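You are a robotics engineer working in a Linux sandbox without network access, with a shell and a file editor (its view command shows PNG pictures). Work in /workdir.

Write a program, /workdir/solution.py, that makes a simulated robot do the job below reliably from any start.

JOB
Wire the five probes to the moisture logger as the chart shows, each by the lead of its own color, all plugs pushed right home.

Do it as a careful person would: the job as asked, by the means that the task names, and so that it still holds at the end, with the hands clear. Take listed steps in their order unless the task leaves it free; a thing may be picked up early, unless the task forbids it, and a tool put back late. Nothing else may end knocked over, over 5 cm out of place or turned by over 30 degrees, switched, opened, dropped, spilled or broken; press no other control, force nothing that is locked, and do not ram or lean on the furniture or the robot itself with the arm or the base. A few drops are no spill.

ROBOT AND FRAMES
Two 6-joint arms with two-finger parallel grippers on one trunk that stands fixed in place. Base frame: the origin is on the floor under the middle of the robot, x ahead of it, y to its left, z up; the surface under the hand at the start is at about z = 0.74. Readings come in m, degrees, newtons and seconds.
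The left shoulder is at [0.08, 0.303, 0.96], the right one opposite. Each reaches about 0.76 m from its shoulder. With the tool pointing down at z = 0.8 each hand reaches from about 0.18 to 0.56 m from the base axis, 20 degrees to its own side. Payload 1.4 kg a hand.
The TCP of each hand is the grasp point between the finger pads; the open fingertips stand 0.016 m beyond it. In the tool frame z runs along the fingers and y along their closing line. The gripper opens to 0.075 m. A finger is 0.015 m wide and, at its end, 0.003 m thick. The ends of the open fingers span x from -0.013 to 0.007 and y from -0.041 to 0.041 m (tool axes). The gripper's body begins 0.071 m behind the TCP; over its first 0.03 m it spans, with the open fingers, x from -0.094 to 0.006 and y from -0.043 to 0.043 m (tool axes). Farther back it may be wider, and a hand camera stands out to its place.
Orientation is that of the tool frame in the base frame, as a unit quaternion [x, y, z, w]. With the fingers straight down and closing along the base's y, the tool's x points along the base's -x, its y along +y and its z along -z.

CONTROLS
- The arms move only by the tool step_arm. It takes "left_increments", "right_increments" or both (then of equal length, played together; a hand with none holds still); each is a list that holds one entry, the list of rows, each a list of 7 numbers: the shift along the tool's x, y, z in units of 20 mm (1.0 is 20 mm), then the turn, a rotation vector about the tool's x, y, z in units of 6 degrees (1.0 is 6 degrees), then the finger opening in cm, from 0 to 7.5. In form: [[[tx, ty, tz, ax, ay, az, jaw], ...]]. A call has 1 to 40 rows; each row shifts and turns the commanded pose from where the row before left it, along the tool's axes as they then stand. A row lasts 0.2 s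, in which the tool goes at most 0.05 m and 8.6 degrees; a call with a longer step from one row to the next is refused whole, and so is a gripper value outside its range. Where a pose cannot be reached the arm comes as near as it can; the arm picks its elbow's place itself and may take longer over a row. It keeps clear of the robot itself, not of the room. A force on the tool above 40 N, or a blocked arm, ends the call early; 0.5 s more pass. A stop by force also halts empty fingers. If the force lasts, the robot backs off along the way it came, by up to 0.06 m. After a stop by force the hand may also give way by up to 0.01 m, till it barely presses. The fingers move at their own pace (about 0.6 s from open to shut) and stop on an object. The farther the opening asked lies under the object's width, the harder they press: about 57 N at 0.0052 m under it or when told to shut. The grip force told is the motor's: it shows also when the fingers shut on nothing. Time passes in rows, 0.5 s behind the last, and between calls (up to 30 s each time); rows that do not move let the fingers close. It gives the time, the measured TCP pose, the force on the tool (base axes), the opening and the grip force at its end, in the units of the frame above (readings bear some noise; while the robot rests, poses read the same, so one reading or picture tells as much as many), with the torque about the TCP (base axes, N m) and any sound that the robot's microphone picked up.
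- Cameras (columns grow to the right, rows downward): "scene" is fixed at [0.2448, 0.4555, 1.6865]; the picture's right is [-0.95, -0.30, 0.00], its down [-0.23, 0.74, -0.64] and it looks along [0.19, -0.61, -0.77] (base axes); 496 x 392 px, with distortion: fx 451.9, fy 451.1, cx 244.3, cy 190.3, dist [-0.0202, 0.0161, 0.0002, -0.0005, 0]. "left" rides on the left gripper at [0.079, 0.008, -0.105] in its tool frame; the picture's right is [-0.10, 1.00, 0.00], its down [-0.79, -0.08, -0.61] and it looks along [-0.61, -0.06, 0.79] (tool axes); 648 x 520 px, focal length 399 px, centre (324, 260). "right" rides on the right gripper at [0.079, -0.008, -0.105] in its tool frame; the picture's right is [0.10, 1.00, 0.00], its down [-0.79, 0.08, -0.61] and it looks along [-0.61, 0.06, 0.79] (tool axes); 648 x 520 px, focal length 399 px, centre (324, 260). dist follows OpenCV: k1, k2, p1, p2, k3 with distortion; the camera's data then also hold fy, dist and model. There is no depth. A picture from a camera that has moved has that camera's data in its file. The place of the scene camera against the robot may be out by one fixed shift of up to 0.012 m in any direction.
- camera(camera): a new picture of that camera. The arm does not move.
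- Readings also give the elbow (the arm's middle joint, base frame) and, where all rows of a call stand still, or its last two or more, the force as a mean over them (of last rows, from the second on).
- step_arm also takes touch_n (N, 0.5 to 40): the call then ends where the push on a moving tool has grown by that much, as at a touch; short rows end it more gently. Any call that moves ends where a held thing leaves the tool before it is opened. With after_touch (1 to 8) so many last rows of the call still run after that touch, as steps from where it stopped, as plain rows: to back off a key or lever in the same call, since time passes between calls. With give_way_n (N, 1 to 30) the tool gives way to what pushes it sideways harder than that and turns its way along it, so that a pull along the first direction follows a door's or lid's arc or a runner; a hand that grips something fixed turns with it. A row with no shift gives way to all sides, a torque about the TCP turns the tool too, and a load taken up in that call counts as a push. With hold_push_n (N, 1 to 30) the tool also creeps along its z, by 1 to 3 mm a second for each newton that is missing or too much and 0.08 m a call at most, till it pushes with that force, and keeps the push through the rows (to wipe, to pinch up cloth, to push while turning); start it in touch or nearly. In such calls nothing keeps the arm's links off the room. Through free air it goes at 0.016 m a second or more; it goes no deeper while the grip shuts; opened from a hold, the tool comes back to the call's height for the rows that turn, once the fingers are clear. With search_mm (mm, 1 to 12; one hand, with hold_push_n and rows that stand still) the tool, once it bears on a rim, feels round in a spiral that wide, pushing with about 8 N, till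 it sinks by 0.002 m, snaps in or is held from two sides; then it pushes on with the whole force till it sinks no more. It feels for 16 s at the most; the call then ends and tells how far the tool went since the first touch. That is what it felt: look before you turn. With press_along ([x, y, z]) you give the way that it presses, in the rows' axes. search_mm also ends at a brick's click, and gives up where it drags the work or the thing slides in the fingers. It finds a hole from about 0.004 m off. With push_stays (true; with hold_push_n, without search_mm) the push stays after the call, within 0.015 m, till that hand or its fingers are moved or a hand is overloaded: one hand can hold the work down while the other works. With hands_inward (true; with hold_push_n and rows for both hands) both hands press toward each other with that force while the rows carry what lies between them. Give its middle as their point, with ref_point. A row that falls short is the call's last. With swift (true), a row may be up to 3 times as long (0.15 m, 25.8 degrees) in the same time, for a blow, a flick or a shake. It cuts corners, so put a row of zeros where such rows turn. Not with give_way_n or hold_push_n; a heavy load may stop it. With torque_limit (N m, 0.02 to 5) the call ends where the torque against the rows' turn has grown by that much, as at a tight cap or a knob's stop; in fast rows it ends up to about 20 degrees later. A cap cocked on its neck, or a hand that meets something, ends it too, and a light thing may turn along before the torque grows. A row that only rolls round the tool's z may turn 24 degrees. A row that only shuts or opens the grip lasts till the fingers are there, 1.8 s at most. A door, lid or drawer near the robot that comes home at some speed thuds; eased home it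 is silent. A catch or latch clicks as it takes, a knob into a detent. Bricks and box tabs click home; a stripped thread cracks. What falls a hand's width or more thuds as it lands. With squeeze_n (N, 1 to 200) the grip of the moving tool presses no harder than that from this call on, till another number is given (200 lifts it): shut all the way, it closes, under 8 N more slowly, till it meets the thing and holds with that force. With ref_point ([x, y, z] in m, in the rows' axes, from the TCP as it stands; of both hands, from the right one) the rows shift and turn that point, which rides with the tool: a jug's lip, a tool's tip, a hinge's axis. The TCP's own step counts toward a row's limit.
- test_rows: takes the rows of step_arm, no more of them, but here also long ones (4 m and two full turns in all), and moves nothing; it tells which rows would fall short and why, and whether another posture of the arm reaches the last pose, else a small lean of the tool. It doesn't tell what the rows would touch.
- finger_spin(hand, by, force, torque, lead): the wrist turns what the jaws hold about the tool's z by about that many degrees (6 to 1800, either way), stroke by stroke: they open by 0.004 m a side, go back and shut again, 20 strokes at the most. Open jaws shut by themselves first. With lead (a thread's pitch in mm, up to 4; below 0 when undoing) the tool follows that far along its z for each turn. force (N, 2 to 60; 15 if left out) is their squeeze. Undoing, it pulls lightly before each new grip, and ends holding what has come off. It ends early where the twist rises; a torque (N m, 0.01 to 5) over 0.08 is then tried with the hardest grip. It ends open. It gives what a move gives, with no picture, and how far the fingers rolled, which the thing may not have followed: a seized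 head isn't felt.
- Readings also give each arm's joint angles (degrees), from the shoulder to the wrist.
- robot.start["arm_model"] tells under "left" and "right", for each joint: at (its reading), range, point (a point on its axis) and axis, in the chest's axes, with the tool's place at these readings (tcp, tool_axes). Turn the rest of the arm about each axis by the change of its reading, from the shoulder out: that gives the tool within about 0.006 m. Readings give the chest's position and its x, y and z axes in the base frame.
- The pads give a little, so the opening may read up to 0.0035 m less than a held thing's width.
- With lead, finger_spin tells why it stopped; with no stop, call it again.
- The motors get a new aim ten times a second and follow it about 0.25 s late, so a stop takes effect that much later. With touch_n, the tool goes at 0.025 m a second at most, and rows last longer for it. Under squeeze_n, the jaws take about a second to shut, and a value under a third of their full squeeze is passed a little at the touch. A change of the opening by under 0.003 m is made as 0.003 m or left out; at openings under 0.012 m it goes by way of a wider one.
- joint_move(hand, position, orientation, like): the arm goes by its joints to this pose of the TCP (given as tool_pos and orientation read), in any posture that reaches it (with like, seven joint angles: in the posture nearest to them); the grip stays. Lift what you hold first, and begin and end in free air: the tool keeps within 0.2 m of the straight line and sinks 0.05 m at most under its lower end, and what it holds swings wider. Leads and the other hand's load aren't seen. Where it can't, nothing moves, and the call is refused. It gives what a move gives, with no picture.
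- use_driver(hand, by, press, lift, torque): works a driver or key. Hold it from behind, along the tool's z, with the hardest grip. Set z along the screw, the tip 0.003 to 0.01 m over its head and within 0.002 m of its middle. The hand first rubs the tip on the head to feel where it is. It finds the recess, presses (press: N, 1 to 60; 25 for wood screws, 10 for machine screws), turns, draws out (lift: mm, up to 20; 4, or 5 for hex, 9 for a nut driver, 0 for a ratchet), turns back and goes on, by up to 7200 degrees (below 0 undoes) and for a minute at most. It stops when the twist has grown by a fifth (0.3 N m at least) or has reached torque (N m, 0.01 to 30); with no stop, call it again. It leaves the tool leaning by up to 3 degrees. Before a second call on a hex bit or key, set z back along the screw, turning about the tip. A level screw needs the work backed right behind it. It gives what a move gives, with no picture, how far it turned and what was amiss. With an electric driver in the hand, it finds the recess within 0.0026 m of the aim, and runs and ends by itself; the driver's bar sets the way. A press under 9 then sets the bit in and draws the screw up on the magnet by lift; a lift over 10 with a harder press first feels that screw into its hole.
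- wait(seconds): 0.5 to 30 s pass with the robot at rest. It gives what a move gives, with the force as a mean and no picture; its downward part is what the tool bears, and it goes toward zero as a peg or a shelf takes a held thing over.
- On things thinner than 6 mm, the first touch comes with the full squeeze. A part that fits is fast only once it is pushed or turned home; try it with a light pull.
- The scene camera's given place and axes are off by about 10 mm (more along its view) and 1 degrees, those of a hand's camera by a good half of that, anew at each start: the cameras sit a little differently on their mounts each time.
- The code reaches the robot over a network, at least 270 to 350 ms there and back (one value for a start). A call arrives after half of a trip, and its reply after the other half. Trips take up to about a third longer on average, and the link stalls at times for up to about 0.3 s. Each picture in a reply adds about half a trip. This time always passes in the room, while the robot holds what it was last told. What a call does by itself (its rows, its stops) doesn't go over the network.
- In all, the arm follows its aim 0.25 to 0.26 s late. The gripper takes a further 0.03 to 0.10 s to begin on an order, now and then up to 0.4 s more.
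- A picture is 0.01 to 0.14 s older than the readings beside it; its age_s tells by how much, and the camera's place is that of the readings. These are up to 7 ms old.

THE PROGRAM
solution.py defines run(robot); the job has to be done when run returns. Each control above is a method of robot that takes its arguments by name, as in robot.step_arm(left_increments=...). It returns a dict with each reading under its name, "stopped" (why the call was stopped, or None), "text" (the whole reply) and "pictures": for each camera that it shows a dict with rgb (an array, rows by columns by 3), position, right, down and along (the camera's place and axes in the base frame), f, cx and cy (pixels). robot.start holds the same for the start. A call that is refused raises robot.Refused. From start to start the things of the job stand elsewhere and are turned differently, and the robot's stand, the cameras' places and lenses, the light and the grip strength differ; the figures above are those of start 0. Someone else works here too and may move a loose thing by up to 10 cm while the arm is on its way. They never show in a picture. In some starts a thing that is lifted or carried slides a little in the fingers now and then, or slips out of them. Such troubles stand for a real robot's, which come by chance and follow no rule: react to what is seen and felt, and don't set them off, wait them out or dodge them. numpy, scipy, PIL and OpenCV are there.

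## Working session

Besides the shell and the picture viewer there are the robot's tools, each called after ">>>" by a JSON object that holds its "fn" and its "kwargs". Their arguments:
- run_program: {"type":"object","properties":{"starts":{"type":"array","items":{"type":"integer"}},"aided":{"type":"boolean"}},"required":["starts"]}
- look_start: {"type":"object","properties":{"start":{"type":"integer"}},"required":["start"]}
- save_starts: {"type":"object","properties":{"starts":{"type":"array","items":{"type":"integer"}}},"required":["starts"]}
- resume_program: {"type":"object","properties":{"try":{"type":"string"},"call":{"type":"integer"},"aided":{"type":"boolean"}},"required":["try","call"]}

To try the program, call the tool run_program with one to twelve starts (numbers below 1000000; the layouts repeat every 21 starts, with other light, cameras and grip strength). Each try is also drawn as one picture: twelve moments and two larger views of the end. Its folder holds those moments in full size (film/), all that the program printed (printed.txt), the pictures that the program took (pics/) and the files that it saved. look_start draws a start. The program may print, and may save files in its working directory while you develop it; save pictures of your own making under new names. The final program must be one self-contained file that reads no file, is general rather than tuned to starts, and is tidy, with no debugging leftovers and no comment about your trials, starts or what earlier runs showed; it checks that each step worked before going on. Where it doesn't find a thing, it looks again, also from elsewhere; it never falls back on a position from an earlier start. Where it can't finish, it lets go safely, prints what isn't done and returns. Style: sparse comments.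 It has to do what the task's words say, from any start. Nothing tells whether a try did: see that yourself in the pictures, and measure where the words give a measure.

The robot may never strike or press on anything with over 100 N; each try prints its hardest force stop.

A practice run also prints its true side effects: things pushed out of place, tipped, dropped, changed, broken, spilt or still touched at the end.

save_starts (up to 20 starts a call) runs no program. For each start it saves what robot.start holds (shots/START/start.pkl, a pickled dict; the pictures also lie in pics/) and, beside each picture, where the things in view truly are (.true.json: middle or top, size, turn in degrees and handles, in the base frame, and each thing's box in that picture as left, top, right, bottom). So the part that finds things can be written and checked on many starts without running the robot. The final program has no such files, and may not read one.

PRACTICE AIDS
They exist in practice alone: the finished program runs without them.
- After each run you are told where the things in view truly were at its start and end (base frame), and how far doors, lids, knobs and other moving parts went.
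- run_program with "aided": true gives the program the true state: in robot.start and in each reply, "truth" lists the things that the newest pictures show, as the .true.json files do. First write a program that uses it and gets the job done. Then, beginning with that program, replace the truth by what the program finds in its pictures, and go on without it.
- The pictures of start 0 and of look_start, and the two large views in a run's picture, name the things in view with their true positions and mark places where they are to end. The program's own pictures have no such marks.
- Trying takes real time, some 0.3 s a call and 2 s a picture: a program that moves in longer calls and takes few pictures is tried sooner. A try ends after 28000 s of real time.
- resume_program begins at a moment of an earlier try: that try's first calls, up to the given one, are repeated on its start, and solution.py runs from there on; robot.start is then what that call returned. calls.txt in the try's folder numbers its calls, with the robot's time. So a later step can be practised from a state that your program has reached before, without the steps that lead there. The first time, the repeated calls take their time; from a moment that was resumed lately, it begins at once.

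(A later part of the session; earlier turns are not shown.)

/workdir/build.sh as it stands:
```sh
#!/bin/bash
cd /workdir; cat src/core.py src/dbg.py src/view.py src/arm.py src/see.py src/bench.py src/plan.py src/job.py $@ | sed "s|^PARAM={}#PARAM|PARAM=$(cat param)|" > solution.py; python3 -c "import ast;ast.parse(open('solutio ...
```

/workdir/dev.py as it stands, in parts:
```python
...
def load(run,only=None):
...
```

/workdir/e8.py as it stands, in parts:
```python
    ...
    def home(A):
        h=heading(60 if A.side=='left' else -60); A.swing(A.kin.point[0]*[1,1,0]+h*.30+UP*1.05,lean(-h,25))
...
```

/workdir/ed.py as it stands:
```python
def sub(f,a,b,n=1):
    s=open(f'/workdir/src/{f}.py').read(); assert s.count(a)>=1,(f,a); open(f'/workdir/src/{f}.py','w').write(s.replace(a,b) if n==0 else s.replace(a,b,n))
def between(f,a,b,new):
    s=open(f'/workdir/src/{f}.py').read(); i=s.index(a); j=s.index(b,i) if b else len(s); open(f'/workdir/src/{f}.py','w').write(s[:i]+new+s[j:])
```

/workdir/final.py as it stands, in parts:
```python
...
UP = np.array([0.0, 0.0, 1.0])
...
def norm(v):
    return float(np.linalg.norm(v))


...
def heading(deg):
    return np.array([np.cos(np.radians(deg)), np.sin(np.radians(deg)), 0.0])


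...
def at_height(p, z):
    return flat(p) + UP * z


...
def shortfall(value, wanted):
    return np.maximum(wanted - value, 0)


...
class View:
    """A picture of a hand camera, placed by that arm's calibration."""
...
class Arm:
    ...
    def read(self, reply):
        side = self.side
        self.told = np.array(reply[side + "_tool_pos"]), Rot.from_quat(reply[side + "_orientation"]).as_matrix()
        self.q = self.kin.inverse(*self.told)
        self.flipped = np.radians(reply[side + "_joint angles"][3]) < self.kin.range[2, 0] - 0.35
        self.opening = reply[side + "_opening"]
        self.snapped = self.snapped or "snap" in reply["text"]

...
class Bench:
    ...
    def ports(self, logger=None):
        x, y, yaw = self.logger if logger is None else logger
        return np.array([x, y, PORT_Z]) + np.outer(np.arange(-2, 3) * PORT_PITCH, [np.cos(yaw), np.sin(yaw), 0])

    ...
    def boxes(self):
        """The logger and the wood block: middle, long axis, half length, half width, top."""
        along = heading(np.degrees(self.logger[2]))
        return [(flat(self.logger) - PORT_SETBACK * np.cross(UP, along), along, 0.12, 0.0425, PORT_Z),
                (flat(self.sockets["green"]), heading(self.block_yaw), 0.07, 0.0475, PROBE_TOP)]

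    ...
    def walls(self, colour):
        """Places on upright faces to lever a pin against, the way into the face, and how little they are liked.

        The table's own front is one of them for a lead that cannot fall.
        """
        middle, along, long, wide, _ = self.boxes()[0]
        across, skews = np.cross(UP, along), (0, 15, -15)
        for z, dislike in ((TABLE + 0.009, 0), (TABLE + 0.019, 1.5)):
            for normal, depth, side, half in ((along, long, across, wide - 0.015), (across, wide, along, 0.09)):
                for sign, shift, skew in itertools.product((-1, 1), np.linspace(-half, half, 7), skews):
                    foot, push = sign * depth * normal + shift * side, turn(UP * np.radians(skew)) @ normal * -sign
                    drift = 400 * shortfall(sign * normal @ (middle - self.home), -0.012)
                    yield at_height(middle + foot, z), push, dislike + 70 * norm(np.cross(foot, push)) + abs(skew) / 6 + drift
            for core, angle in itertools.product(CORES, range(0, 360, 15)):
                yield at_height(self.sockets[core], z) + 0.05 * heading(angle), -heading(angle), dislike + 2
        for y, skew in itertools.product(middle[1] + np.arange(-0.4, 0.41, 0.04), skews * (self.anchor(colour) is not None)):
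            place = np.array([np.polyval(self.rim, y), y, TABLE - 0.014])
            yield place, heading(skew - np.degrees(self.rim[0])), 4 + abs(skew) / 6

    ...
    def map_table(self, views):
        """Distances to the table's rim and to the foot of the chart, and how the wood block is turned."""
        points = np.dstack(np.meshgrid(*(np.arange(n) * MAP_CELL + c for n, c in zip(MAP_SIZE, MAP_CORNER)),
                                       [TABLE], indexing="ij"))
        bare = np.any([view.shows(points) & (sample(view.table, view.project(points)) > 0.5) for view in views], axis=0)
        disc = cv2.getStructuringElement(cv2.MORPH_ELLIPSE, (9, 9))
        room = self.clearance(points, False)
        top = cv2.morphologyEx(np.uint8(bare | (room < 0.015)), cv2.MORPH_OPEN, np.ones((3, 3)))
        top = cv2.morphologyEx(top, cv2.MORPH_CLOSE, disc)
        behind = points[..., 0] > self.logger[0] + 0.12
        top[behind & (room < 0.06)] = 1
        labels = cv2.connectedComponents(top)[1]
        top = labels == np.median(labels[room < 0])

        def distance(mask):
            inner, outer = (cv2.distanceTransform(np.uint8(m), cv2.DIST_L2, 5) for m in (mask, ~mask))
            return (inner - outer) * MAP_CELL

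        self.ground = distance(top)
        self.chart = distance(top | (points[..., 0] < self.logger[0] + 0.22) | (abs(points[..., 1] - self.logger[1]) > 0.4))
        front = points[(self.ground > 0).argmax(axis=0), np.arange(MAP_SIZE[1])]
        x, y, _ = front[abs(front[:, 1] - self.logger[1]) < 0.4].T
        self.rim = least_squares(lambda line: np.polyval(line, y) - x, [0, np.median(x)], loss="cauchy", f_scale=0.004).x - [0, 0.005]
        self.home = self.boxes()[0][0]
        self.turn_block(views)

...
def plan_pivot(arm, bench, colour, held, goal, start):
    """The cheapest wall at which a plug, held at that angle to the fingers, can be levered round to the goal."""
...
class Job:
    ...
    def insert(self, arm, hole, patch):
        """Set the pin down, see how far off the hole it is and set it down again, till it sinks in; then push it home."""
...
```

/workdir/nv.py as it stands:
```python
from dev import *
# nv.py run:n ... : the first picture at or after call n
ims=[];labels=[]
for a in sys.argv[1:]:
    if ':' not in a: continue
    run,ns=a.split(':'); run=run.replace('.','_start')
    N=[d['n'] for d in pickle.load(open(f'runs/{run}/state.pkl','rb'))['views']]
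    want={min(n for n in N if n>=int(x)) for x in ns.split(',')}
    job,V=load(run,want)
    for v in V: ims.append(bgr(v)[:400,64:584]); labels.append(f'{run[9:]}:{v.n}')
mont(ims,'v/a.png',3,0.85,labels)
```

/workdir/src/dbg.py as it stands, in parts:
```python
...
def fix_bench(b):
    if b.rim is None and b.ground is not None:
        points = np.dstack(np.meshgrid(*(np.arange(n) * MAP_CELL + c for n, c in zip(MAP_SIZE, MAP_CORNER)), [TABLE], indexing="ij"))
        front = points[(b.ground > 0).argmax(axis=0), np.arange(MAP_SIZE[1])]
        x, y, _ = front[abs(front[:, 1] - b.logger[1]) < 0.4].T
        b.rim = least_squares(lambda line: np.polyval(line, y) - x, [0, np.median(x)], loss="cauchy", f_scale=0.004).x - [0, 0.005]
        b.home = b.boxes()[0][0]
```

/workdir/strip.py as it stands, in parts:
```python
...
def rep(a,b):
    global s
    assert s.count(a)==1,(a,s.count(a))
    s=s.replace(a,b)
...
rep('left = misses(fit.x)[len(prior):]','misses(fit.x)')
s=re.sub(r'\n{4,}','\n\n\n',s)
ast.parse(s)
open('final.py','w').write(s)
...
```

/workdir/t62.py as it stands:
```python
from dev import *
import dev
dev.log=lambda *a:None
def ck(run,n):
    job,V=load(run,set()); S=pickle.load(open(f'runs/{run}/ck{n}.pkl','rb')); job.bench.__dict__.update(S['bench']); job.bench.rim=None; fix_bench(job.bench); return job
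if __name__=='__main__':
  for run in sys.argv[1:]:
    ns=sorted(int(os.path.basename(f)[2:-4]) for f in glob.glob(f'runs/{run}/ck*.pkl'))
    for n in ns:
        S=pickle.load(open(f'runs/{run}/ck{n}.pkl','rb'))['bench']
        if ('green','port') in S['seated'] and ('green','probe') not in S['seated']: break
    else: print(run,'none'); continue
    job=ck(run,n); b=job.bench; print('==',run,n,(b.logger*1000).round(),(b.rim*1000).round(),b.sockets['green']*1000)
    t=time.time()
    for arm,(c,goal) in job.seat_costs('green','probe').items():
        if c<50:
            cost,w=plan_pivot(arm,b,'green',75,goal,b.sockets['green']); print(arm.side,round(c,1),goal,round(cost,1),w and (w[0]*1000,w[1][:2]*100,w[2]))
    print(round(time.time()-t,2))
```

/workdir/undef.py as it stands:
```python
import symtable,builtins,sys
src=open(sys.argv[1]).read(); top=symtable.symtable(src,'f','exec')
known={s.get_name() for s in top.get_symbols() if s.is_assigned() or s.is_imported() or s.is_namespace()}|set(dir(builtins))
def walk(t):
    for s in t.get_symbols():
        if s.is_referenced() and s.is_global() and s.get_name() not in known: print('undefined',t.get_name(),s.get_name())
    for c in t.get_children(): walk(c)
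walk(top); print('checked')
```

```bash
cd /workdir && sed -n 640,790p runs/057_start123/log.txt | grep -v "stage\|steer" | cut -c1-150; python3 nv.py 057.123:398,401,418,436,461,470,475,477,479
```

```text
#394 pic right p [ 368.4 -170.8  813.6]
  offset 394 [-8.6  0. ] shift [-2.9 -1.9] tip [-3.3 -1.9 -7.6] 5
#395 right t 975.7 p [ 367.9 -171.6  812. ] lag [ 0.1  4.6  3.4  5.9 -1.2  0. ] F [-0.8  0.2 19.5] open 11.7 59.7 elbow 127.0 127.0 
  push 16 0 0 False
#396 right t 977.1 p [ 363.6 -173.2  806.8] lag [-0.1  5.3  4.1  7.1 -1.4 -0.1] F [-1.2 -0.4 23.8] open 11.7 59.4 elbow 127.4 127.4 
  push 21 0 0 False
#397 right t 978.5 p [ 363.7 -172.9  804.9] lag [0.2 3.7 3.7 6.6 0.3 0.4] F [ 2.3  0.8 18.7] open 11.7 59.3 elbow 131.7 131.6 ['heard: snap']
  push 21 -3 0 True
#398 right t 980.3 p [ 367.6 -171.1  808.1] lag [-0.   0.4  0.1  0.7 -0.  -0. ] F [-1.  -0.6  3.4] open 11.7 58.5 elbow 131.5 131.6 
  pushed True depth 12.8
SEATED green port
#399 right t 981.6 p [ 367.8 -171.5  807.8] lag [ 0.   0.3  0.1  0.7 -0.1 -0.1] F [ 0.3 -0.7  1.5] open 23.7 0.0 elbow 131.5 131.5 
#400 right t 983.4 p [ 371.1 -170.3  856.5] lag [ 0.1 -1.4 -1.2  1.9 -0.1 -0. ] F [ 0.3 -0.7 -4.8] open 23.7 0.1 elbow 126.6 126.5 
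CHECKPOINT 400
#401 right t 989.6 p [ 209.4 -561.3 1051. ] lag [-0.6 -1.  -1.   0.8 -0.9 -0.8] F [ 0.3  1.1 -4.4] open 23.7 0.0 elbow 94.3 94.4 
#403 left t 996.3 p [367.  199.8 906.8] lag [ 0.2  1.  -0.7 -0.5  0.3 -0.4] F [-5.6  2.4 -0.6] open 75.0 0.1 elbow 94.2 94.2 
#404 pic left p [367.7 201.9 906.8]
located green [429.5 157.6 746.5][23.5 97.2] 1 views TRUE 
    option left [429.5 157.6 746.5] seat 0.5 22 grasp 1.6 usual 12.9 extra 1.6
plan green probe 1.6
grasp left 0.0065 [429.5 157.6 746.5] cost 1.6 [-0. -6. 15.] 0.031
#406 left t 1005.2 p [416.7 141.8 813.1] lag [ 0.3  1.1  0.3 -0.5  1.  -0.3] F [-0.3  0.2  3. ] open 30.9 0.0 elbow 95.3 95.3 
#407 pic left p [416.7 141.8 813.1]
  seen 407 (array([ 0.1, -0. ,  0. ]), array([20.1, 98. ]))
#408 left t 1007.3 p [424.4 153.6 779.8] lag [-0.1  1.3  0.1 -0.2  0.6  0.5] F [-0.3  0.1  2.6] open 30.9 0.0 elbow 96.1 96.2 
#409 pic left p [424.4 153.6 779.8]
  seen 409 (array([0.1, 1.8, 0. ]), array([19.2, 98.1]))
#410 left t 1009.1 p [427.2 149.3 772.1] lag [ 0.1  1.  -0.6 -1.   0.6  0.2] F [-5.7  3.8  2.5] open 30.9 0.1 elbow 95.0 94.9 
#411 left t 1011.1 p [430.7 157.1 753.9] lag [-0.2  1.1  0.8 -0.6  0.6 -0.4] F [ 0.1 -1.5  2.5] open 30.9 0.0 elbow 95.8 95.8 
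#412 left t 1012.5 p [427.9 152.6 752.1] lag [ 0.2  1.8  0.5 -0.9  0.1  0.4] F [-3.7  2.   4.7] open 30.9 0.2 elbow 96.1 96.2 
#413 left t 1013.9 p [429.1 155.6 752.1] lag [-0.   2.3 -0.2 -0.  -0.1  0.1] F [-4.2  2.7  6.8] open 30.9 0.0 elbow 96.1 96.2 
  off [-0.2 -0.2  5.6]
#414 left t 1016.3 p [425.4 158.3 750.9] lag [-0.   2.   0.  -1.2 -0.3 -0.1] F [-5.9  3.2  6.5] open 12.0 19.8 elbow 96.0 96.0 
#415 left t 1017.5 p [425.3 158.4 750.8] lag [-0.1  2.  -0.1 -1.1 -0.4 -0.2] F [-5.6  3.1  6.2] open 11.7 57.7 elbow 96.0 96.1 
  off3 [ 1.5 -4.5  6.9]
#416 left t 1020.0 p [419.  141.4 813.6] lag [ 0.3 -1.2 -1.4  0.9 -0.8  0.4] F [ 0.9  0.5 -3.4] open 12.0 59.2 elbow 93.1 93.1 
  holds True 0.012
#417 pic left p [419.  141.4 813.6]
  held 417 green alpha 67.0 [-0.9 -0.5] score 8.0 
wall [ 327.1 -156.6  749. ] [100.    3.1] [6.] goal 22 deeper 0
#418 left t 1027.3 p [ 285.6 -156.   829.9] lag [-0.2  1.2 -0.9 -1.1 -0.5 -0.5] F [-6.2 10.7 -0.8] open 11.7 57.5 elbow 44.8 45.1 
#419 left t 1029.3 p [ 290.6 -156.6  771. ] lag [-0.2  1.9 -0.2 -0.5  0.6 -0.1] F [-1.1  0.9  2.5] open 11.7 57.4 elbow 51.1 51.3 
#420 left t 1031.0 p [ 291.1 -156.5  768.5] lag [-0.2  1.6 -0.2 -0.2  0.6 -0.2] F [-1.4  2.6  2.4] open 12.6 5.8 elbow 51.1 51.4 
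#421 left t 1033.6 p [ 306.6 -156.1  777.2] lag [-0.1 -1.6  0.6 -1.9  2.7  0.6] F [ 1.2 -4.1 -0.8] open 12.6 5.0 elbow 43.0 43.2 
#422 left t 1036.0 p [ 308.1 -154.4  774.5] lag [-0.3 -2.2  0.6 -2.5  4.1  0.6] F [  2.9 -13.1  -2. ] open 12.6 5.2 elbow 50.0 50.3 
#423 left t 1038.1 p [ 314.7 -153.4  779.5] lag [-1.3  0.4 -1.2 -1.8  3.5 -0.5] F [-6.3  4.8 -1.2] open 12.6 5.0 elbow 48.7 48.7 
#424 left t 1039.3 p [ 314.9 -153.4  779.6] lag [-1.3  0.4 -1.1 -1.8  3.5 -0.5] F [-3.7 -1.8 -0.1] open 12.0 59.1 elbow 48.7 48.6 
#425 left t 1041.5 p [ 282.  -155.7  843.8] lag [ 0.3 -1.4 -0.6  0.3 -0.7  0.5] F [ 0.5  1.3 -3.5] open 12.0 58.7 elbow 46.7 47.0 
#426 pic left p [ 285.2 -154.2  843.8]
  held 426 green alpha 56.0 [-0.9 -0.4] score 10.2 
wall [ 327.1 -156.6  749. ] [100.    3.1] [0.] goal 22 deeper 11.6
#427 left t 1043.7 p [ 298.6 -156.   833.5] lag [-0.2  1.3  0.6 -0.6 -0.5  0.4] F [0.2 0.4 1.5] open 12.0 58.9 elbow 48.7 48.9 
#428 left t 1045.5 p [ 302.  -155.4  776. ] lag [-0.3  1.5  0.7 -1.7  0.6 -0.2] F [-1.3  0.2  2.2] open 12.0 59.3 elbow 53.5 53.7 
#429 left t 1047.5 p [ 303.1 -157.2  775.8] lag [-0.3  1.4  0.9 -1.2  0.4 -0.2] F [-0.3 -1.3  1.8] open 12.3 6.4 elbow 53.6 53.6 
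#430 left t 1050.1 p [ 316.5 -156.5  780.9] lag [-1.2 -1.  -1.5 -0.8  2.8 -0.5] F [-4.5  2.5 -2. ] open 12.6 5.8 elbow 46.1 46.2 
#431 left t 1053.3 p [ 321.6 -155.   779. ] lag [-0.4 -1.7  0.6 -2.5  3.5  0.1] F [ 2.5 -9.8 -1.8] open 12.6 5.8 elbow 46.6 46.8 
#432 left t 1055.5 p [ 326.6 -153.4  781.4] lag [-1.3  1.1 -2.1 -1.2  3.3 -0.5] F [-8.   8.8 -0.5] open 12.6 5.7 elbow 45.8 46.1 
#433 left t 1056.7 p [ 326.7 -153.3  781.4] lag [-1.3  1.  -1.8 -1.4  3.3 -0.5] F [-8.   8.5  0.1] open 12.0 59.4 elbow 45.8 45.8 
#434 left t 1058.9 p [ 300.7 -153.7  847. ] lag [ 0.2 -2.2  0.8 -0.6  0.7  0.2] F [ 2.1 -2.3 -2.5] open 12.0 58.9 elbow 42.5 43.0 
#435 pic left p [ 303.9 -152.   847. ]
  held 435 green alpha 55.0 [-1.2 -0.4] score 10.3 
wall [ 327.1 -156.6  749. ] [100.    3.1] [-1.] goal 22 deeper 23.0
#436 left t 1060.8 p [ 308.3 -152.3  829. ] lag [-0.2 -1.5  1.  -1.6 -0.4  0.2] F [ 0.4 -2.1 -1.2] open 12.0 58.5 elbow 46.5 46.8 
#437 left t 1062.7 p [ 313.4 -154.9  774.7] lag [-0.2  1.2  1.1 -1.9  0.8 -0.3] F [-0.5 -0.6  2. ] open 12.0 59.0 elbow 51.6 51.6 
#438 left t 1064.4 p [ 314.  -153.8  768.2] lag [-0.2  1.3 -0.6 -0.   0.6 -0.1] F [-0.1 -0.4  1.2] open 12.6 6.4 elbow 53.1 53.3 
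#439 left t 1067.7 p [ 328.1 -155.5  781.1] lag [-1.1  1.  -1.  -1.4  2.8 -0.4] F [-8.1 10.4  1.1] open 12.6 5.8 elbow 43.1 43.0 
#440 left t 1070.7 p [ 332.8 -152.2  776.4] lag [-0.4 -1.5 -0.4 -2.2  3.1  0.1] F [-3.8  4.3 -1.3] open 12.6 5.9 elbow 43.8 43.9 
#441 left t 1072.3 p [ 339.7 -153.   785.1] lag [-1.3  1.5 -2.  -1.5  2.9 -0.8] F [-8.3  8.8  1.4] open 12.6 4.8 elbow 41.6 41.7 
#442 left t 1073.6 p [ 339.7 -152.9  785. ] lag [-1.2  1.5 -2.  -1.5  3.  -0.6] F [-10.1  12.8   0.6] open 11.7 59.4 elbow 41.4 41.8 
#443 left t 1075.8 p [ 315.6 -150.5  847.1] lag [ 0.6 -1.8 -0.8  0.5  0.7  0.5] F [ 1.3  0.9 -3.8] open 11.7 58.5 elbow 40.9 40.7 
#444 pic left p [ 318.8 -148.7  847.1]
  held 444 green alpha 43.5 [-1.8 -0.3] score 10.0 
wall [ 327.1 -156.6  749. ] [100.    3.1] [-4] goal 22 deeper 30.0
#445 left t 1077.8 p [ 316.1 -152.2  825.5] lag [ 0.5 -2.   0.4 -0.8  0.7  0.6] F [  6.9 -12.2  -0.8] open 11.7 58.9 elbow 48.2 48.2 
#446 left t 1079.6 p [ 326.2 -153.9  777.5] lag [-0.3  0.9  1.7 -2.   0.6 -0.6] F [-0.4 -0.5  2.4] open 11.7 58.5 elbow 51.7 51.9 
#447 left t 1081.4 p [ 323.9 -157.1  775.3] lag [-0.3  0.7  1.4 -1.2  0.5 -0.6] F [-1.   0.2  1.6] open 12.6 5.8 elbow 52.2 52.1 
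#448 left t 1084.0 p [ 338.4 -156.7  781.5] lag [-1.1  1.2 -1.4 -0.6  1.  -0.5] F [-9.1 12.6  0.5] open 12.6 5.8 elbow 43.7 44.1 
#449 left t 1086.4 p [ 344.6 -156.7  786.7] lag [-1.2  0.7 -0.1 -1.8  2.3 -0.5] F [-2.1 -2.6  1.3] open 12.6 4.7 elbow 39.5 39.9 
#450 left t 1087.6 p [ 344.6 -156.6  786.4] lag [-1.1  0.4  0.4 -2.2  2.3 -0.4] F [-9.2 12.  -0.6] open 11.7 59.3 elbow 39.3 39.4 
#451 left t 1089.9 p [ 317.8 -157.1  848.4] lag [ 0.4 -2.2  0.2  0.1  0.6  0.5] F [ 1.  -0.8 -2.7] open 11.7 59.0 elbow 37.0 37.2 
#452 pic left p [ 321.  -155.3  848.4]
  held 452 green alpha 29.0 [-2.4 -0.3] score 9.1 
#453 left t 1099.3 p [499.6  52.9 863.4] lag [-0.4 -2.1  1.4 -1.2  1.1  0.7] F [10.1 -8.9  0.8] open 12.0 58.3 elbow 51.2 51.3 
#454 left t 1100.3 p [498.8  49.6 863.1] lag [-0.4 -2.2  1.4 -1.   1.   0.6] F [10.9 -8.7  1.5] open 11.7 59.0 elbow 51.3 51.2 
#455 pic left p [498.8  49.6 863.1]
  held 455 green alpha 31.0 [-2.7 -0.4] score 9.5 
  hole 455 [-0.2 -4.4 -0. ] seat 1.7 roll 70.0 
#456 left t 1102.4 p [504.1  46.3 855.1] lag [-0.6  0.5  0.4 -1.6  1.  -0.6] F [-11.    7.3  -1.5] open 11.7 59.0 elbow 48.9 48.9 
#457 left t 1104.4 p [502.1  46.9 845.3] lag [-0.1  1.1 -0.2  0.   0.1 -0.1] F [-9.1  6.5 -0.7] open 11.7 58.6 elbow 48.9 48.9 
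#458 left t 1105.8 p [500.6  47.5 839.4] lag [-0.1  0.6  0.2 -0.4 -0.  -0.1] F [-11.3   8.6  -1.3] open 11.7 58.6 elbow 48.8 48.5 
#459 left t 1107.2 p [500.5  47.  839.4] lag [-0.   1.2 -0.3  0.1  0.1 -0. ] F [-4.   3.   1.1] open 11.7 59.2 elbow 48.8 48.6 
#460 pic left p [500.5  47.  839.4]
  offset 460 [-1.4  1.1] shift [-3.3 -3.1] tip [-1.   0.4 -4. ] 5
#461 left t 1108.9 p [502.   47.4 835.5] lag [-0.5  2.1  0.7 -2.1  1.   0.8] F [-4.6  2.9  4.8] open 11.7 58.7 elbow 48.8 49.1 
#462 left t 1110.5 p [498.8  45.5 830.1] lag [-0.3  4.8  2.8  1.7 -3.1 -0.1] F [ 2.6 -2.1 12.5] open 11.7 59.6 elbow 49.4 49.3 
  pressed -9.3
#463 pic left p [498.8  45.5 830.1]
  offset 463 [-10.9  -0.1] shift [-7.7 -5.9] tip [ -3.   -1.1 -13.3] 5
#464 left t 1112.4 p [498.2  45.3 827.8] lag [-0.   6.4  3.9  1.7 -4.1  0.1] F [ 0.3 -0.9 18.2] open 11.7 59.0 elbow 49.6 49.2 
  push 16 0 0 False
#465 left t 1113.8 p [496.2  45.9 824.8] lag [-0.1  8.5  3.9  2.3 -5.2  0.3] F [-0.4  0.6 22.2] open 11.7 58.8 elbow 50.1 50.0 
  push 21 0 0 False
#466 left t 1115.2 p [494.9  43.9 819.8] lag [ 0.   7.2  5.7 -0.2 -4.7  0. ] F [ 1.8 -1.9 23.6] open 11.7 59.5 elbow 51.9 51.5 ['heard: snap']
  push 21 -3 0 True
#467 left t 1117.2 p [498.9  44.6 826.1] lag [ 0.1  0.8 -0.1  0.5 -0.6  0.1] F [-3.1  2.2  0. ] open 11.7 59.1 elbow 51.7 51.7 
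  pushed True depth 12.9
SEATED green probe
#468 left t 1118.5 p [496.3  45.6 825.8] lag [ 0.1  0.8 -0.3 -0.1 -0.6  0. ] F [-7.3  7.2 -1.3] open 23.7 0.1 elbow 51.7 51.8 
#469 left t 1120.3 p [497.2  45.  869.9] lag [ 0.1  0.5 -1.3  1.3 -0.4  0.2] F [-8.3  7.2 -2.6] open 23.7 0.1 elbow 41.8 42.2 
CHECKPOINT 469
#470 left t 1127.4 p [ 209.5  557.8 1050.1] lag [-0.3 -0.8  0.5 -0.9 -0.4 -0.5] F [4.  3.8 4. ] open 23.7 0.0 elbow 94.8 94.7 
#472 right t 1133.0 p [ 531.  -434.2  913.2] lag [ 0.2  1.2 -1.3  0.8 -0.1 -0.4] F [-12.2   3.6  -3. ] open 75.0 0.0 elbow 39.5 39.5 
#473 pic right p [ 530.  -437.5  913.2]
located red [ 598.1 -453.6  746.5][ 6.3 99.8] [ 644.8 -458.5  746.5][  1.7 100. ] 1 views TRUE 
#474 right t 1136.0 p [ 485.5 -434.5  974.9] lag [-0.2 -1.1 -0.3  1.3  0.6 -0.4] F [11.4 -2.2  3.5] open 75.0 0.1 elbow 46.7 46.7 
#475 pic right p [ 486.4 -431.5  974.9]
  SOCKET MOVED 475 white [ 462.5 -510.2  810. ]
#476 right t 1141.0 p [ 503.8 -490.9  980.8] lag [-0.3 -1.6  0.7 -0.8 -0.3 -0.7] F [ 9.9 -3.2  3.5] open 75.0 0.0 elbow 62.9 62.6 
#477 pic right p [ 503.8 -490.9  980.8]
#478 right t 1148.8 p [ 547.4 -373.9  991.1] lag [ 0.2  1.2 -0.8  0.6  0.5  0.4] F [-13.8   2.4  -6.3] open 75.0 0.1 elbow 39.7 39.5 
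#479 pic right p [ 546.9 -377.3  991.1]
  traced red [475, 477, 479] 105 0.34
#480 right t 1153.8 p [ 314.4 -445.7  992.4] lag [-0.1 -0.9  0.7 -0.8 -0.6 -0.7] F [ 6.7 -2.8  1.8] open 75.0 0.0 elbow 85.1 85.1 
#481 pic right p [ 314.4 -445.7  992.4]
  lid 481 0.11 [-3.8  3. ] share 0.41
  lid wide 0.55 [-0.9 21.5] -12
  LOGGER MOVED [  396.8  -218.  -1749.4]
#482 right t 1159.8 p [ 343.3 -520.9  990.6] lag [-0.3  0.7 -0.8  0.4 -0.5 -0.9] F [-7.3  5.3 -4.3] open 75.0 0.1 elbow 77.6 77.5 
#483 pic right p [ 344.8 -518.9  990.6]
#484 right t 1167.5 p [ 387.7 -400.8  990.2] lag [ 0.1 -1.2  0.6 -0.4  0.4  0.3] F [ 4.3 -2.7  2.4] open 75.0 0.1 elbow 83.0 83.1 
#485 pic right p [ 387.7 -400.8  990.2]
  traced red [475, 477, 479, 481, 483, 485] 122 0.43
located red [ 597.6 -450.3  746.5][ 6.1 99.8] [ 644.8 -455.5  746.5][10.5 99.4] 6 views TRUE 
    option right [ 597.6 -450.3  746.5] seat 0.3 22 grasp 6.1 usual 1.2 extra 10.7
plan red port 10.7
  by plug right [ 597.6 -450.3  746.5] 1.8 10.4
  by plug right [ 644.8 -455.5  746.5] 4.0 12.6
  by plug right [ 597.6 -450.3  746.5] 6.8 15.4
  by plug right [ 644.8 -455.5  746.5] 6.8 15.4
grasp right 0.0065 [ 597.6 -450.3  746.5] cost 1.8 [ -0. -16.   0.] 0.031
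```

View /workdir/v/a.png

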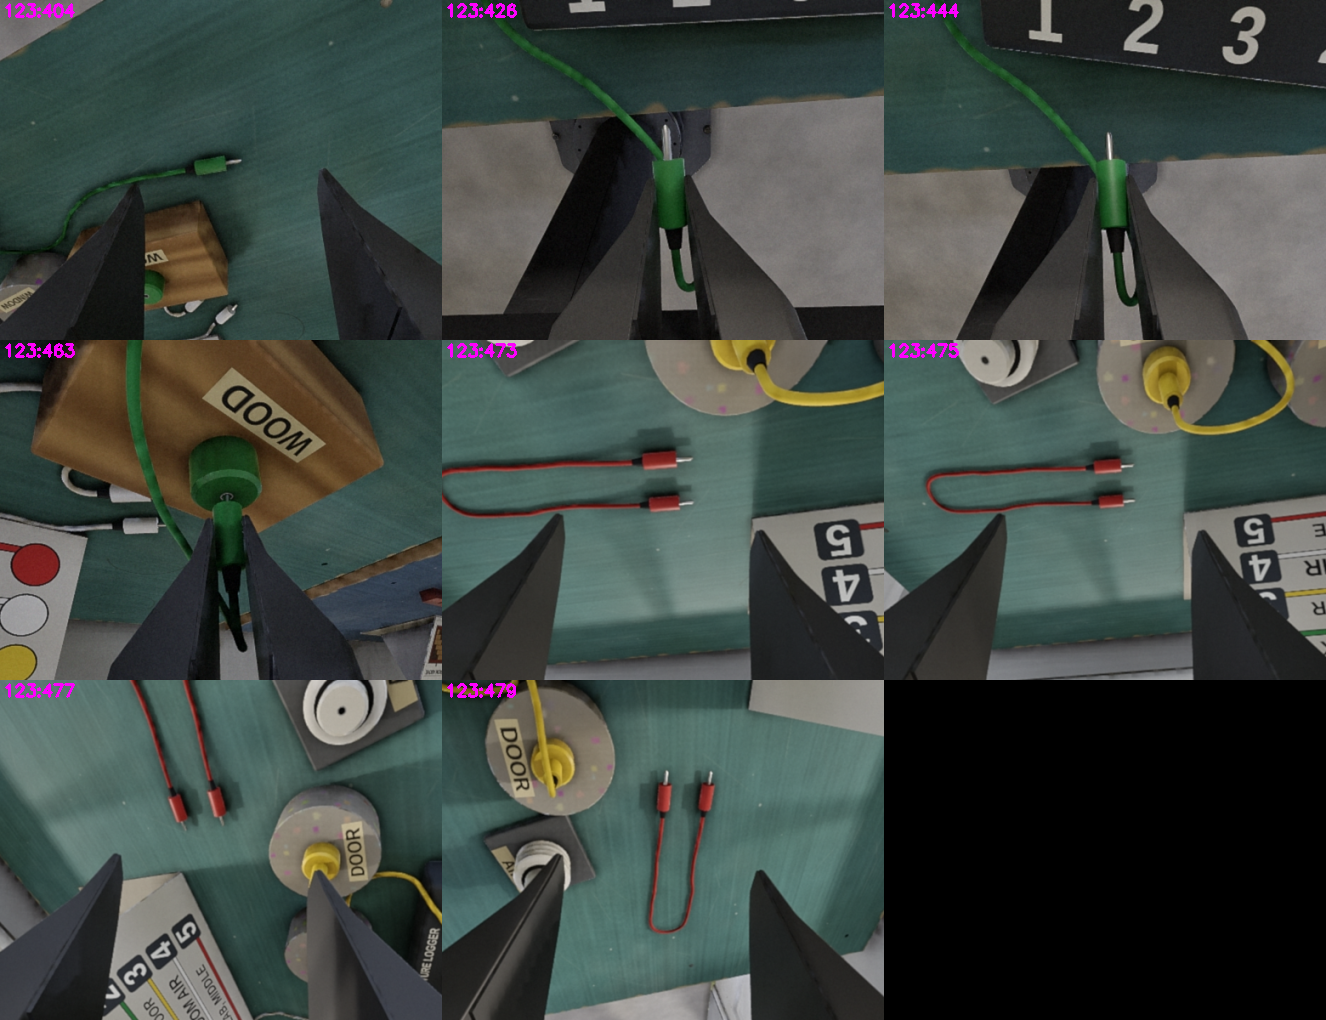

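```bash
cd /workdir && cat > /tmp/e.py <<'E'
import sys; sys.path.insert(0,'/workdir')
from ed import *
sub('bench','''        across, skews = np.cross(UP, along), (0, 15, -15)
''','''        across, skews = np.cross(UP, along), (0, 15, -15)
        shifted, turned = middle - self.home[0], np.cross(self.home[1], along)
''')
sub('bench','''                    drift = 400 * shortfall(sign * normal @ (middle - self.home), -0.012)
                    yield at_height(middle + foot, z), push, dislike + 70 * norm(np.cross(foot, push)) + abs(skew) / 6 + drift''',
'''                    twist = np.cross(foot, push)
                    drift = 400 * (max(-sign * normal @ shifted - 0.012, 0) + max(twist @ turned - 0.003, 0))
                    yield at_height(middle + foot, z), push, dislike + 70 * norm(twist) + abs(skew) / 6 + drift''')
sub('bench','self.home = self.boxes()[0][0]','self.home = self.boxes()[0][:2]')
sub('dbg','b.home = b.boxes()[0][0]','b.home = b.boxes()[0][:2]')
E
python3 /tmp/e.py; cat > t82.py <<'E'
from t62 import *
run='057_start123'
for n,c in ((400,'green'),(701,'white'),(783,'white')):
    job,V=load(run,set()); S=pickle.load(open(f'runs/{run}/ck{n}.pkl','rb')); b=job.bench; b.__dict__.update(S['bench'])
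    b.home=b.home,heading(np.degrees(-1.54))
    for a in job.arms:
        for start in (b.ports()[0],b.ports()[4]):
            cost,w=plan_pivot(a,b,c,75,22,start); print(n,a.side,round(cost,1),w and ((w[0]*1000).round(),(w[1][:2]*100).round(),w[2]))
E
python3 t82.py; grep -n "\.home" src/*.py
```

```text
400 left 8.2 (array([ 327., -157.,  749.]), array([100.,   3.]), array([6]))
400 left 9.7 (array([ 327., -157.,  749.]), array([100.,   3.]), array([6]))
400 right 0.4 (array([368., -95., 749.]), array([   3., -100.]), array([15]))
400 right 0.4 (array([ 375., -335.,  749.]), array([ -3., 100.]), array([15]))
701 left 7.1 (array([405., -98., 749.]), array([-43., -90.]), array([6]))
701 left 9.7 (array([405., -98., 749.]), array([-43., -90.]), array([6]))
701 right 0.4 (array([414., -99., 749.]), array([-18., -98.]), array([15]))
701 right 0.9 (array([ 372., -335.,  749.]), array([18., 98.]), array([15]))
783 left 7.1 (array([405., -98., 749.]), array([-43., -90.]), array([6]))
783 left 9.7 (array([405., -98., 749.]), array([-43., -90.]), array([6]))
783 right 0.4 (array([414., -99., 749.]), array([-18., -98.]), array([15]))
783 right 0.9 (array([ 372., -335.,  749.]), array([18., 98.]), array([15]))
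src/bench.py:11:        self.logger = self.home = None
src/bench.py:119:        shifted, turned = middle - self.home[0], np.cross(self.home[1], along)
src/bench.py:210:        self.home = self.boxes()[0][:2]
src/dbg.py:78:        b.home = b.boxes()[0][:2]
```

```bash
cd /workdir && ./build.sh && python3 strip.py && python3 undef.py final.py && cp -r src old/src_058
```

```text
2191 lines
unused in survey {'plugs'}
longest line 142
checked
```

>>> {"fn": "run_program", "kwargs": {"starts": [124]}}

```text
start 124: the program ran to its end; ended at 1516 s after 650 calls; force stops 0; side effects: none; picture: runs/058_start124/film.png
truly, at the start (base frame, m): blue probe lead middle [0.424, -0.556, 0.743]; blue probe plug middle [0.343, -0.457, 0.746], turned 35.0 degrees; blue probe plug middle [0.385, -0.434, 0.746], turned 59.0 degrees; green probe lead middle [0.64, -0.212, 0.743]; green probe plug middle [0.607, -0.089, 0.746], turned 167.0 degrees; green probe plug middle [0.655, -0.085, 0.746], turned 176.0 degrees; yellow probe lead middle [0.412, 0.006, 0.743]; yellow probe plug middle [0.345, 0.105, 0.746], turned 171.0 degrees; yellow probe plug middle [0.383, 0.134, 0.746], turned 42.0 degrees; white probe lead middle [0.583, 0.14, 0.743]; white probe plug middle [0.488, 0.228, 0.746], turned -156.0 degrees; white probe plug middle [0.529, 0.253, 0.746], turned -154.0 degrees; red probe lead middle [0.665, -0.558, 0.743]; red probe plug middle [0.639, -0.433, 0.746], turned 39.0 degrees; red probe plug middle [0.687, -0.432, 0.746], turned 170.0 degrees; moisture logger middle [0.381, -0.232, 0.762], turned -88.0 degrees
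truly, at the end (base frame, m): blue probe lead middle [0.505, -0.099, 0.837]; blue probe plug middle [0.503, -0.071, 0.822], turned -17.0 degrees; blue probe plug middle [0.383, -0.141, 0.797], turned -39.0 degrees; green probe lead middle [0.447, -0.041, 0.844]; green probe plug middle [0.502, 0.079, 0.822], turned 52.0 degrees; green probe plug middle [0.384, -0.186, 0.797], turned 62.0 degrees; yellow probe lead middle [0.495, -0.301, 0.837]; yellow probe plug middle [0.386, -0.231, 0.797], turned -33.0 degrees; yellow probe plug middle [0.514, -0.362, 0.822], turned -88.0 degrees; white probe lead middle [0.499, -0.385, 0.837]; white probe plug middle [0.514, -0.484, 0.822], turned 39.0 degrees; white probe plug middle [0.387, -0.276, 0.798], turned 17.0 degrees; red probe lead middle [0.502, -0.295, 0.826]; red probe plug middle [0.389, -0.321, 0.798], turned -55.0 degrees; red probe plug middle [0.503, -0.221, 0.822], turned -91.0 degrees; long walnut block middle [0.352, 0.645, 0.749], turned -91.0 degrees
```

```bash
cd /workdir; python3 dg.py 058_start124 | cut -c1-220; cat runs/058_start124/printed.txt | tail; grep -n "^! \|thud\|MOVED" runs/058_start124/log.txt | cut -c1-200; grep -c "heard: snap" runs/058_start124/log.txt; grep "pushed" runs/058_start124/log.txt
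```

```text
== runs/058_start124
54 b (338,-459>118)(379,-435>118)v1 port:0.8 GR[0,0,15][-1,-1,2][0,-3,2] 68 W|10|13 26 HO 28 H...p SEATED
100 b (365,-456>-101)v1 probe:0.6 GR[0,0,8][-2,2,4][-1,3,4] 74 W|10|12|18|21 29 31 H...p SEATED
147 y (335,105>130)(373,133>132)v1 port:3.1 GR[0,0,8][0,0,-1][-1,-2,-1] 78 W|10|9|15 21 HO 19 H..pppppp SEATED
200 y (399,-509>-93)v1 probe:0.5 GR[0,0,15][0,-5,3][-1,-1,4] 70 W|10|12|15 24 24 H....pp SEATED
250 g (599,-86>93)(647,-82>94)v1 tr0.47 g (595,-84>91)(643,-81>96)v3 port:22.6 GRn[0,-21,0][2,-2,2][2,-4,4][2,-4,5] put[380,-390] HO
281 g (376,-433>130)v1 port:1.0 GR[12,0,15][-3,-2,1][-2,-3,2] 69 W|10|13|15 18 HO 19 H...pppp SEATED
336 g (404,94>78)v1 probe:0.6 GL[0,-6,15][-1,-1,-3][0,-5,-2] 77 W|10|16 13 35 H...pp SEATED
382 r (633,-431>89)(681,-430>88)v1 tr0.46 r (634,-430>91)(679,-429>92)v3 port:23.0 GR[180,16,0][2,2,3][2,6,5] put[366,-411] HO
412 r (369,-441>114)v1 port:0.9 GR[0,0,15][-1,-2,2][0,-4,2] 67 W|10|13 28 HO 29 H..pp SEATED
454 r (398,-602>-89)v1 probe:2.0 GR[12,0,15][-1,-3,3][-1,0,3] 71 W|10|14|16 18 18 H..p SEATED
492 w (476,229>121)(516,255>121)v1 port:inf GL[0,0,0][0,0,0][0,-4,1] put[381,-50] HO
515 w (381,-22>-119)v1 port:5.5 GR[12,0,0][-2,-1,1][-2,3,1] 82? W|10|13 24 HO 26 H......pppppp SEATED
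586 w (390,-589>-98)v1 probe:0.0 GR[0,0,15][-2,0,3][-1,2,3] 67 W|10|12|14 19 19 H...ppp SEATED
10
  pushed True depth 12.1
  pushed True depth 13.0
  pushed True depth 10.1
  pushed True depth 13.4
  pushed True depth 13.0
  pushed True depth 13.4
  pushed True depth 8.1
  pushed True depth 10.8
  pushed True depth 12.4
  pushed True depth 13.8
```

View /workdir/runs/058_start124/film.png

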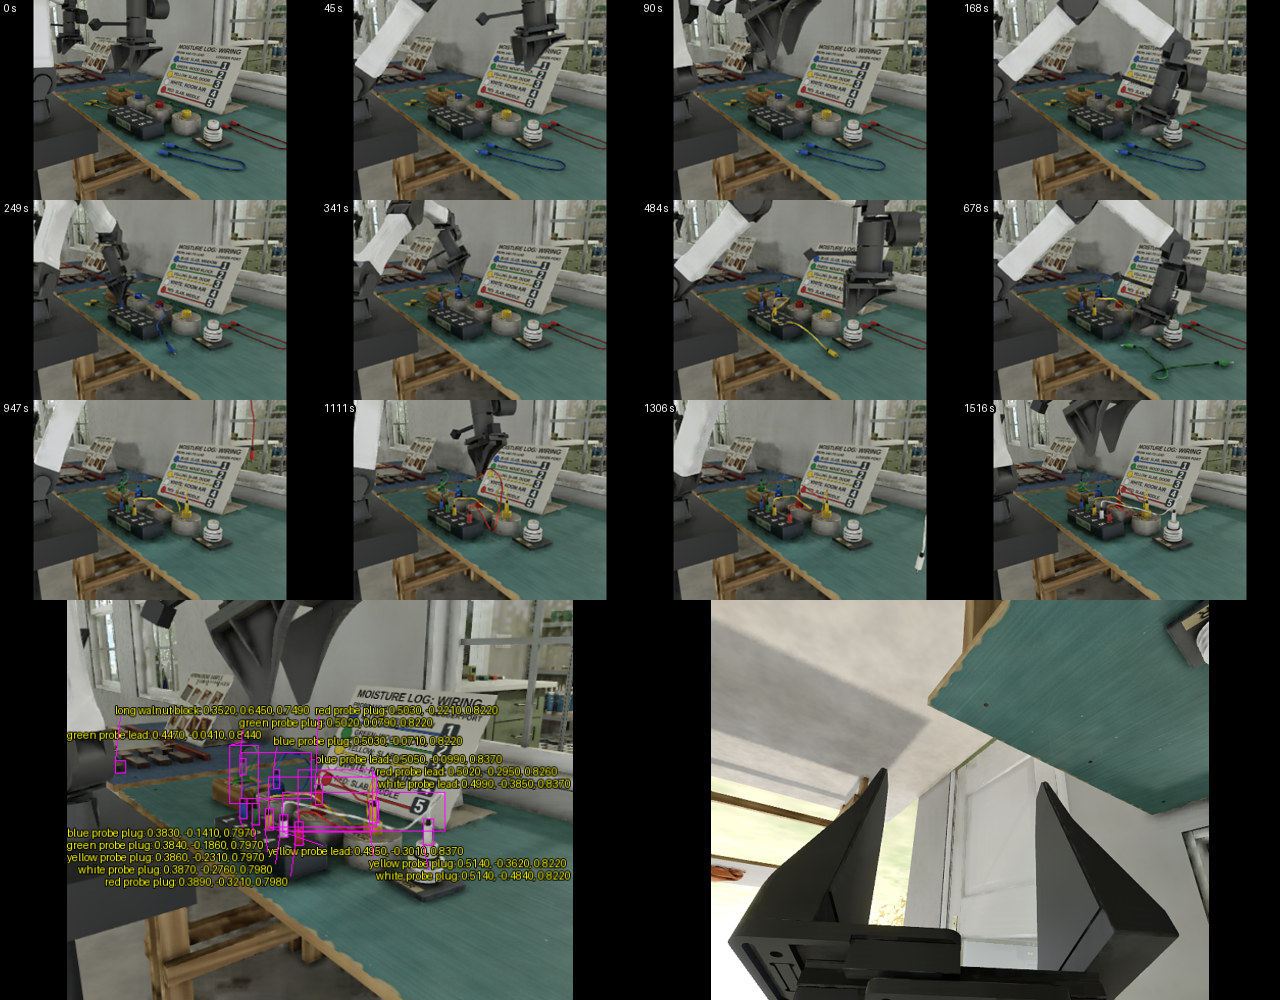

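```bash
cd /workdir && cat > /tmp/e.py <<'E'
s=open('/workdir/strip.py').read()
s=s.replace("s=re.sub(r'\\n{4,}'","""rep('        view = View(picture, self)\\n        return view\\n','        return View(picture, self)\\n')
s='''\"\"\"Wire the five probes to the moisture logger.

The hand cameras find the things, read the chart and calibrate the arms. Each plug is pinched where it lies,
levered upright against a wall, steered onto its hole by sight and pushed until it snaps in.
\"\"\"
'''+s
s=re.sub(r'\\n{4,}'""")
open('/workdir/strip.py','w').write(s)
E
python3 /tmp/e.py && python3 strip.py && python3 undef.py final.py && head -50 final.py && grep -n "#" final.py && grep -n "print(\|open(\|import \|log\b\|trace(\|PARAM\|pickle" final.py && tail -25 final.py; diff <(cat src/{core,view,arm,see,bench,plan,job}.py) final.py | grep "^>"
```

```text
2195 lines
unused in survey {'plugs'}
longest line 142
checked
"""Wire the five probes to the moisture logger.

The hand cameras find the things, read the chart and calibrate the arms. Each plug is pinched where it lies,
levered upright against a wall, steered onto its hole by sight and pushed until it snaps in.
"""
import collections
import functools
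import itertools

import cv2
import numpy as np
from scipy.optimize import least_squares
from scipy.sparse.csgraph import dijkstra, minimum_spanning_tree
from scipy.spatial import KDTree
from scipy.spatial.transform import Rotation as Rot

UP = np.array([0.0, 0.0, 1.0])
JOINTS = [0, 1, 3, 4, 5, 6]
LAG_RISING = np.radians([0.24, 1.07, 0.72, 0.64, 0.66, 0.53])
LAG_FALLING = np.radians([-0.28, -1.06, -1.1, -0.68, -0.66, -0.58])
BACKLASH = np.radians([0.2, 0, 0, 0, 0, 0])
STIFFNESS = np.array([80.0, 80, 80, 10, 10, 10])
# A finger in sections along the tool's z: z, x of its sloping flank, thickness.
FINGER = [(0.016, -0.004, 0.003), (0.0, -0.016, 0.006), (-0.03, -0.042, 0.016), (-0.054, -0.094, 0.028)]
FINGERTIPS = np.array([[0.0024, -0.0411, 0.016], [0.0024, 0.0411, 0.016]])

TABLE, PORT_Z, PROBE_TOP, SOCKET_Z = 0.74, 0.7853, 0.79, 0.81
PORT_PITCH, PORT_RADIUS, PORT_SETBACK, SOCKET_RADIUS = 0.0454, 0.0095, 0.004, 0.014
PLUG_RADIUS, PLUG_HALF, PIN_RADIUS, PIN_LENGTH = 0.0065, 0.0142, 0.002, 0.014
MAP_CORNER, MAP_SIZE, MAP_CELL = np.array([0.1, -1.1]), (230, 550), 0.004
CORD_RADIUS, CORD_LENGTH, LEAD_LENGTH, LANE_STEP = 0.002, 0.426, 0.53, 0.025
PINCH, LEVER, STEEPEST = np.array([-0.001, 0.0, 0.0095]), 0.033, 66
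HOVER, TRAVEL_Z, HOIST_Z, BODY_FRONT = 0.06, 0.89, 1.39, 0.155
COLOURS = ("blue", "green", "yellow", "white", "red")
CORES = ("blue", "yellow", "red")
ENDS = ("port", "probe")

Lay = collections.namedtuple("Lay", "cost poses roll line", defaults=[None] * 3)
Grasp = collections.namedtuple("Grasp", "cost arm centre axis part tilt opening angles which", defaults=[None] * 8)
# The parts by which a lead is taken; the neck is the raised cord just behind a plug.
Part = collections.namedtuple("Part", "radius height setback squeeze openings")
PLUG = Part(PLUG_RADIUS, PLUG_RADIUS, 0, 200, (0.0098, 0.0142))
NECK = Part(0.003, 0.006, 0.026, 12, (0.0008, 0.0142))
CORD = Part(CORD_RADIUS, CORD_RADIUS, 0, 8, (0.0008, 0.0052))
# Fingers that shut further than this on a plug hold only its top.
FIRM_HOLD = 0.0109


def unit(v):
    v = np.asarray(v, float)
23:# A finger in sections along the tool's z: z, x of its sloping flank, thickness.
40:# The parts by which a lead is taken; the neck is the raised cord just behind a plug.
45:# Fingers that shut further than this on a plug hold only its top.
1260:    # The joints give under the push, and the robot stops an arm that has given by about 0.38 rad.
1800:        # A leaning hand shuts toward its lower finger, which stays where it stands on the table.
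1950:        # The arm yields like a spring, so it is aimed beyond the path by as much as it falls short.
1960:        # The bent cord would turn a loosely held plug back, so the grip tightens before the hand leaves the wall.
2016:        # Where a pin that seems to be on the hole does not sink, its tip is taken to lie a little elsewhere.
6:import collections
7:import functools
8:import itertools
10:import cv2
11:import numpy as np
12:from scipy.optimize import least_squares
13:from scipy.sparse.csgraph import dijkstra, minimum_spanning_tree
14:from scipy.spatial import KDTree
15:from scipy.spatial.transform import Rotation as Rot
185:        self.tone = np.log(cv2.GaussianBlur(self.rgb.astype(np.float32), (0, 0), 0.7) + 8)
767:    tint, light = np.clip(view.tint(colour), 0, 1), np.log(np.exp(view.bright) - 5)
2153:                print(f"A try at the {colour} lead was broken off: {trouble}")
2190:        print("Stopped early:", trouble)
2194:            print(f"Not done: the {colour} lead is not in its {end}.")
        for hole in sorted((bench.hole(*key) for key in bench.seated), key=lambda hole: hole[1]):
            if sum(view.shows(hole + circle(0.02, 8)).all() and norm(view.origin - hole) < 0.4 for view in views) < 2:
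                views += self.inspect(hole + [0, 0.06, 0], 0.3, (25, -25))
        for (colour, end), count in collections.Counter(key for view in views for key in bench.empty_holes(view)).items():
            if count > 1:
                bench.seated.remove((colour, end))
                bench.expect(colour, bench.hole(colour, end))


def run(robot):
    job = Job(robot)
    try:
        job.survey()
        for _ in range(3):
            for colour in job.order():
                job.wire(colour)
            job.verify()
            if not any(map(job.open_ends, COLOURS)):
                break
    except (Unfinished, robot.Refused) as trouble:
        print("Stopped early:", trouble)
    job.park(job.busy)
    for colour in COLOURS:
        for end in job.open_ends(colour):
            print(f"Not done: the {colour} lead is not in its {end}.")
> """Wire the five probes to the moisture logger.
> 
> The hand cameras find the things, read the chart and calibrate the arms. Each plug is pinched where it lies,
> levered upright against a wall, steered onto its hole by sight and pushed until it snaps in.
> """
>         return View(picture, self)
>         except self.robot.Refused:
>         misses(fit.x)
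>     job = Job(robot)
>         job.survey()
```

```bash
cd /workdir && cp final.py solution.py && cp final.py old/final_059.py && python3 -c "
import ast,importlib.util
spec=importlib.util.spec_from_file_location('s','solution.py'); m=importlib.util.module_from_spec(spec); spec.loader.exec_module(m); print(m.run)" && rm -rf __pycache__/solution*
```

```text
<function run at 0x7f7f556c4ae0>
```

>>> {"fn": "run_program", "kwargs": {"starts": [125]}}

```text
start 125: the program ran to its end; ended at 1652 s after 681 calls; force stops 0; side effects: none; picture: runs/059_start125/film.png
truly, at the start (base frame, m): blue probe lead middle [0.33, -0.552, 0.743]; blue probe plug middle [0.319, -0.425, 0.746], turned 0.0 degrees; blue probe plug middle [0.367, -0.43, 0.746], turned 25.0 degrees; green probe lead middle [0.612, -0.39, 0.743]; green probe plug middle [0.61, -0.265, 0.746], turned 159.0 degrees; green probe plug middle [0.656, -0.278, 0.746], turned 154.0 degrees; yellow probe lead middle [0.366, -0.022, 0.743]; yellow probe plug middle [0.367, 0.099, 0.746], turned 106.0 degrees; yellow probe plug middle [0.413, 0.084, 0.746], turned -12.0 degrees; white probe lead middle [0.585, 0.118, 0.743]; white probe plug middle [0.534, 0.235, 0.746], turned 159.0 degrees; white probe plug middle [0.581, 0.245, 0.746], turned -180.0 degrees; red probe lead middle [0.573, -0.607, 0.743]; red probe plug middle [0.6, -0.483, 0.746], turned 152.0 degrees; red probe plug middle [0.644, -0.502, 0.746], turned 144.0 degrees; air probe stand middle [0.467, -0.533, 0.775], turned -112.0 degrees
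truly, at the end (base frame, m): blue probe lead middle [0.51, -0.099, 0.805]; blue probe plug middle [0.389, -0.128, 0.797], turned -32.0 degrees; green probe lead middle [0.441, -0.012, 0.828]; green probe plug middle [0.499, 0.105, 0.822], turned -173.0 degrees; green probe plug middle [0.388, -0.173, 0.797], turned 67.0 degrees; yellow probe lead middle [0.483, -0.307, 0.813]; yellow probe plug middle [0.387, -0.219, 0.797], turned 35.0 degrees; yellow probe plug middle [0.515, -0.38, 0.822], turned -125.0 degrees; white probe lead middle [0.465, -0.411, 0.837]; white probe plug middle [0.467, -0.533, 0.822], turned 5.0 degrees; red probe lead middle [0.512, -0.301, 0.834]; red probe plug middle [0.386, -0.308, 0.797], turned -74.0 degrees; air probe stand middle [0.467, -0.533, 0.775], turned -112.0 degrees
```

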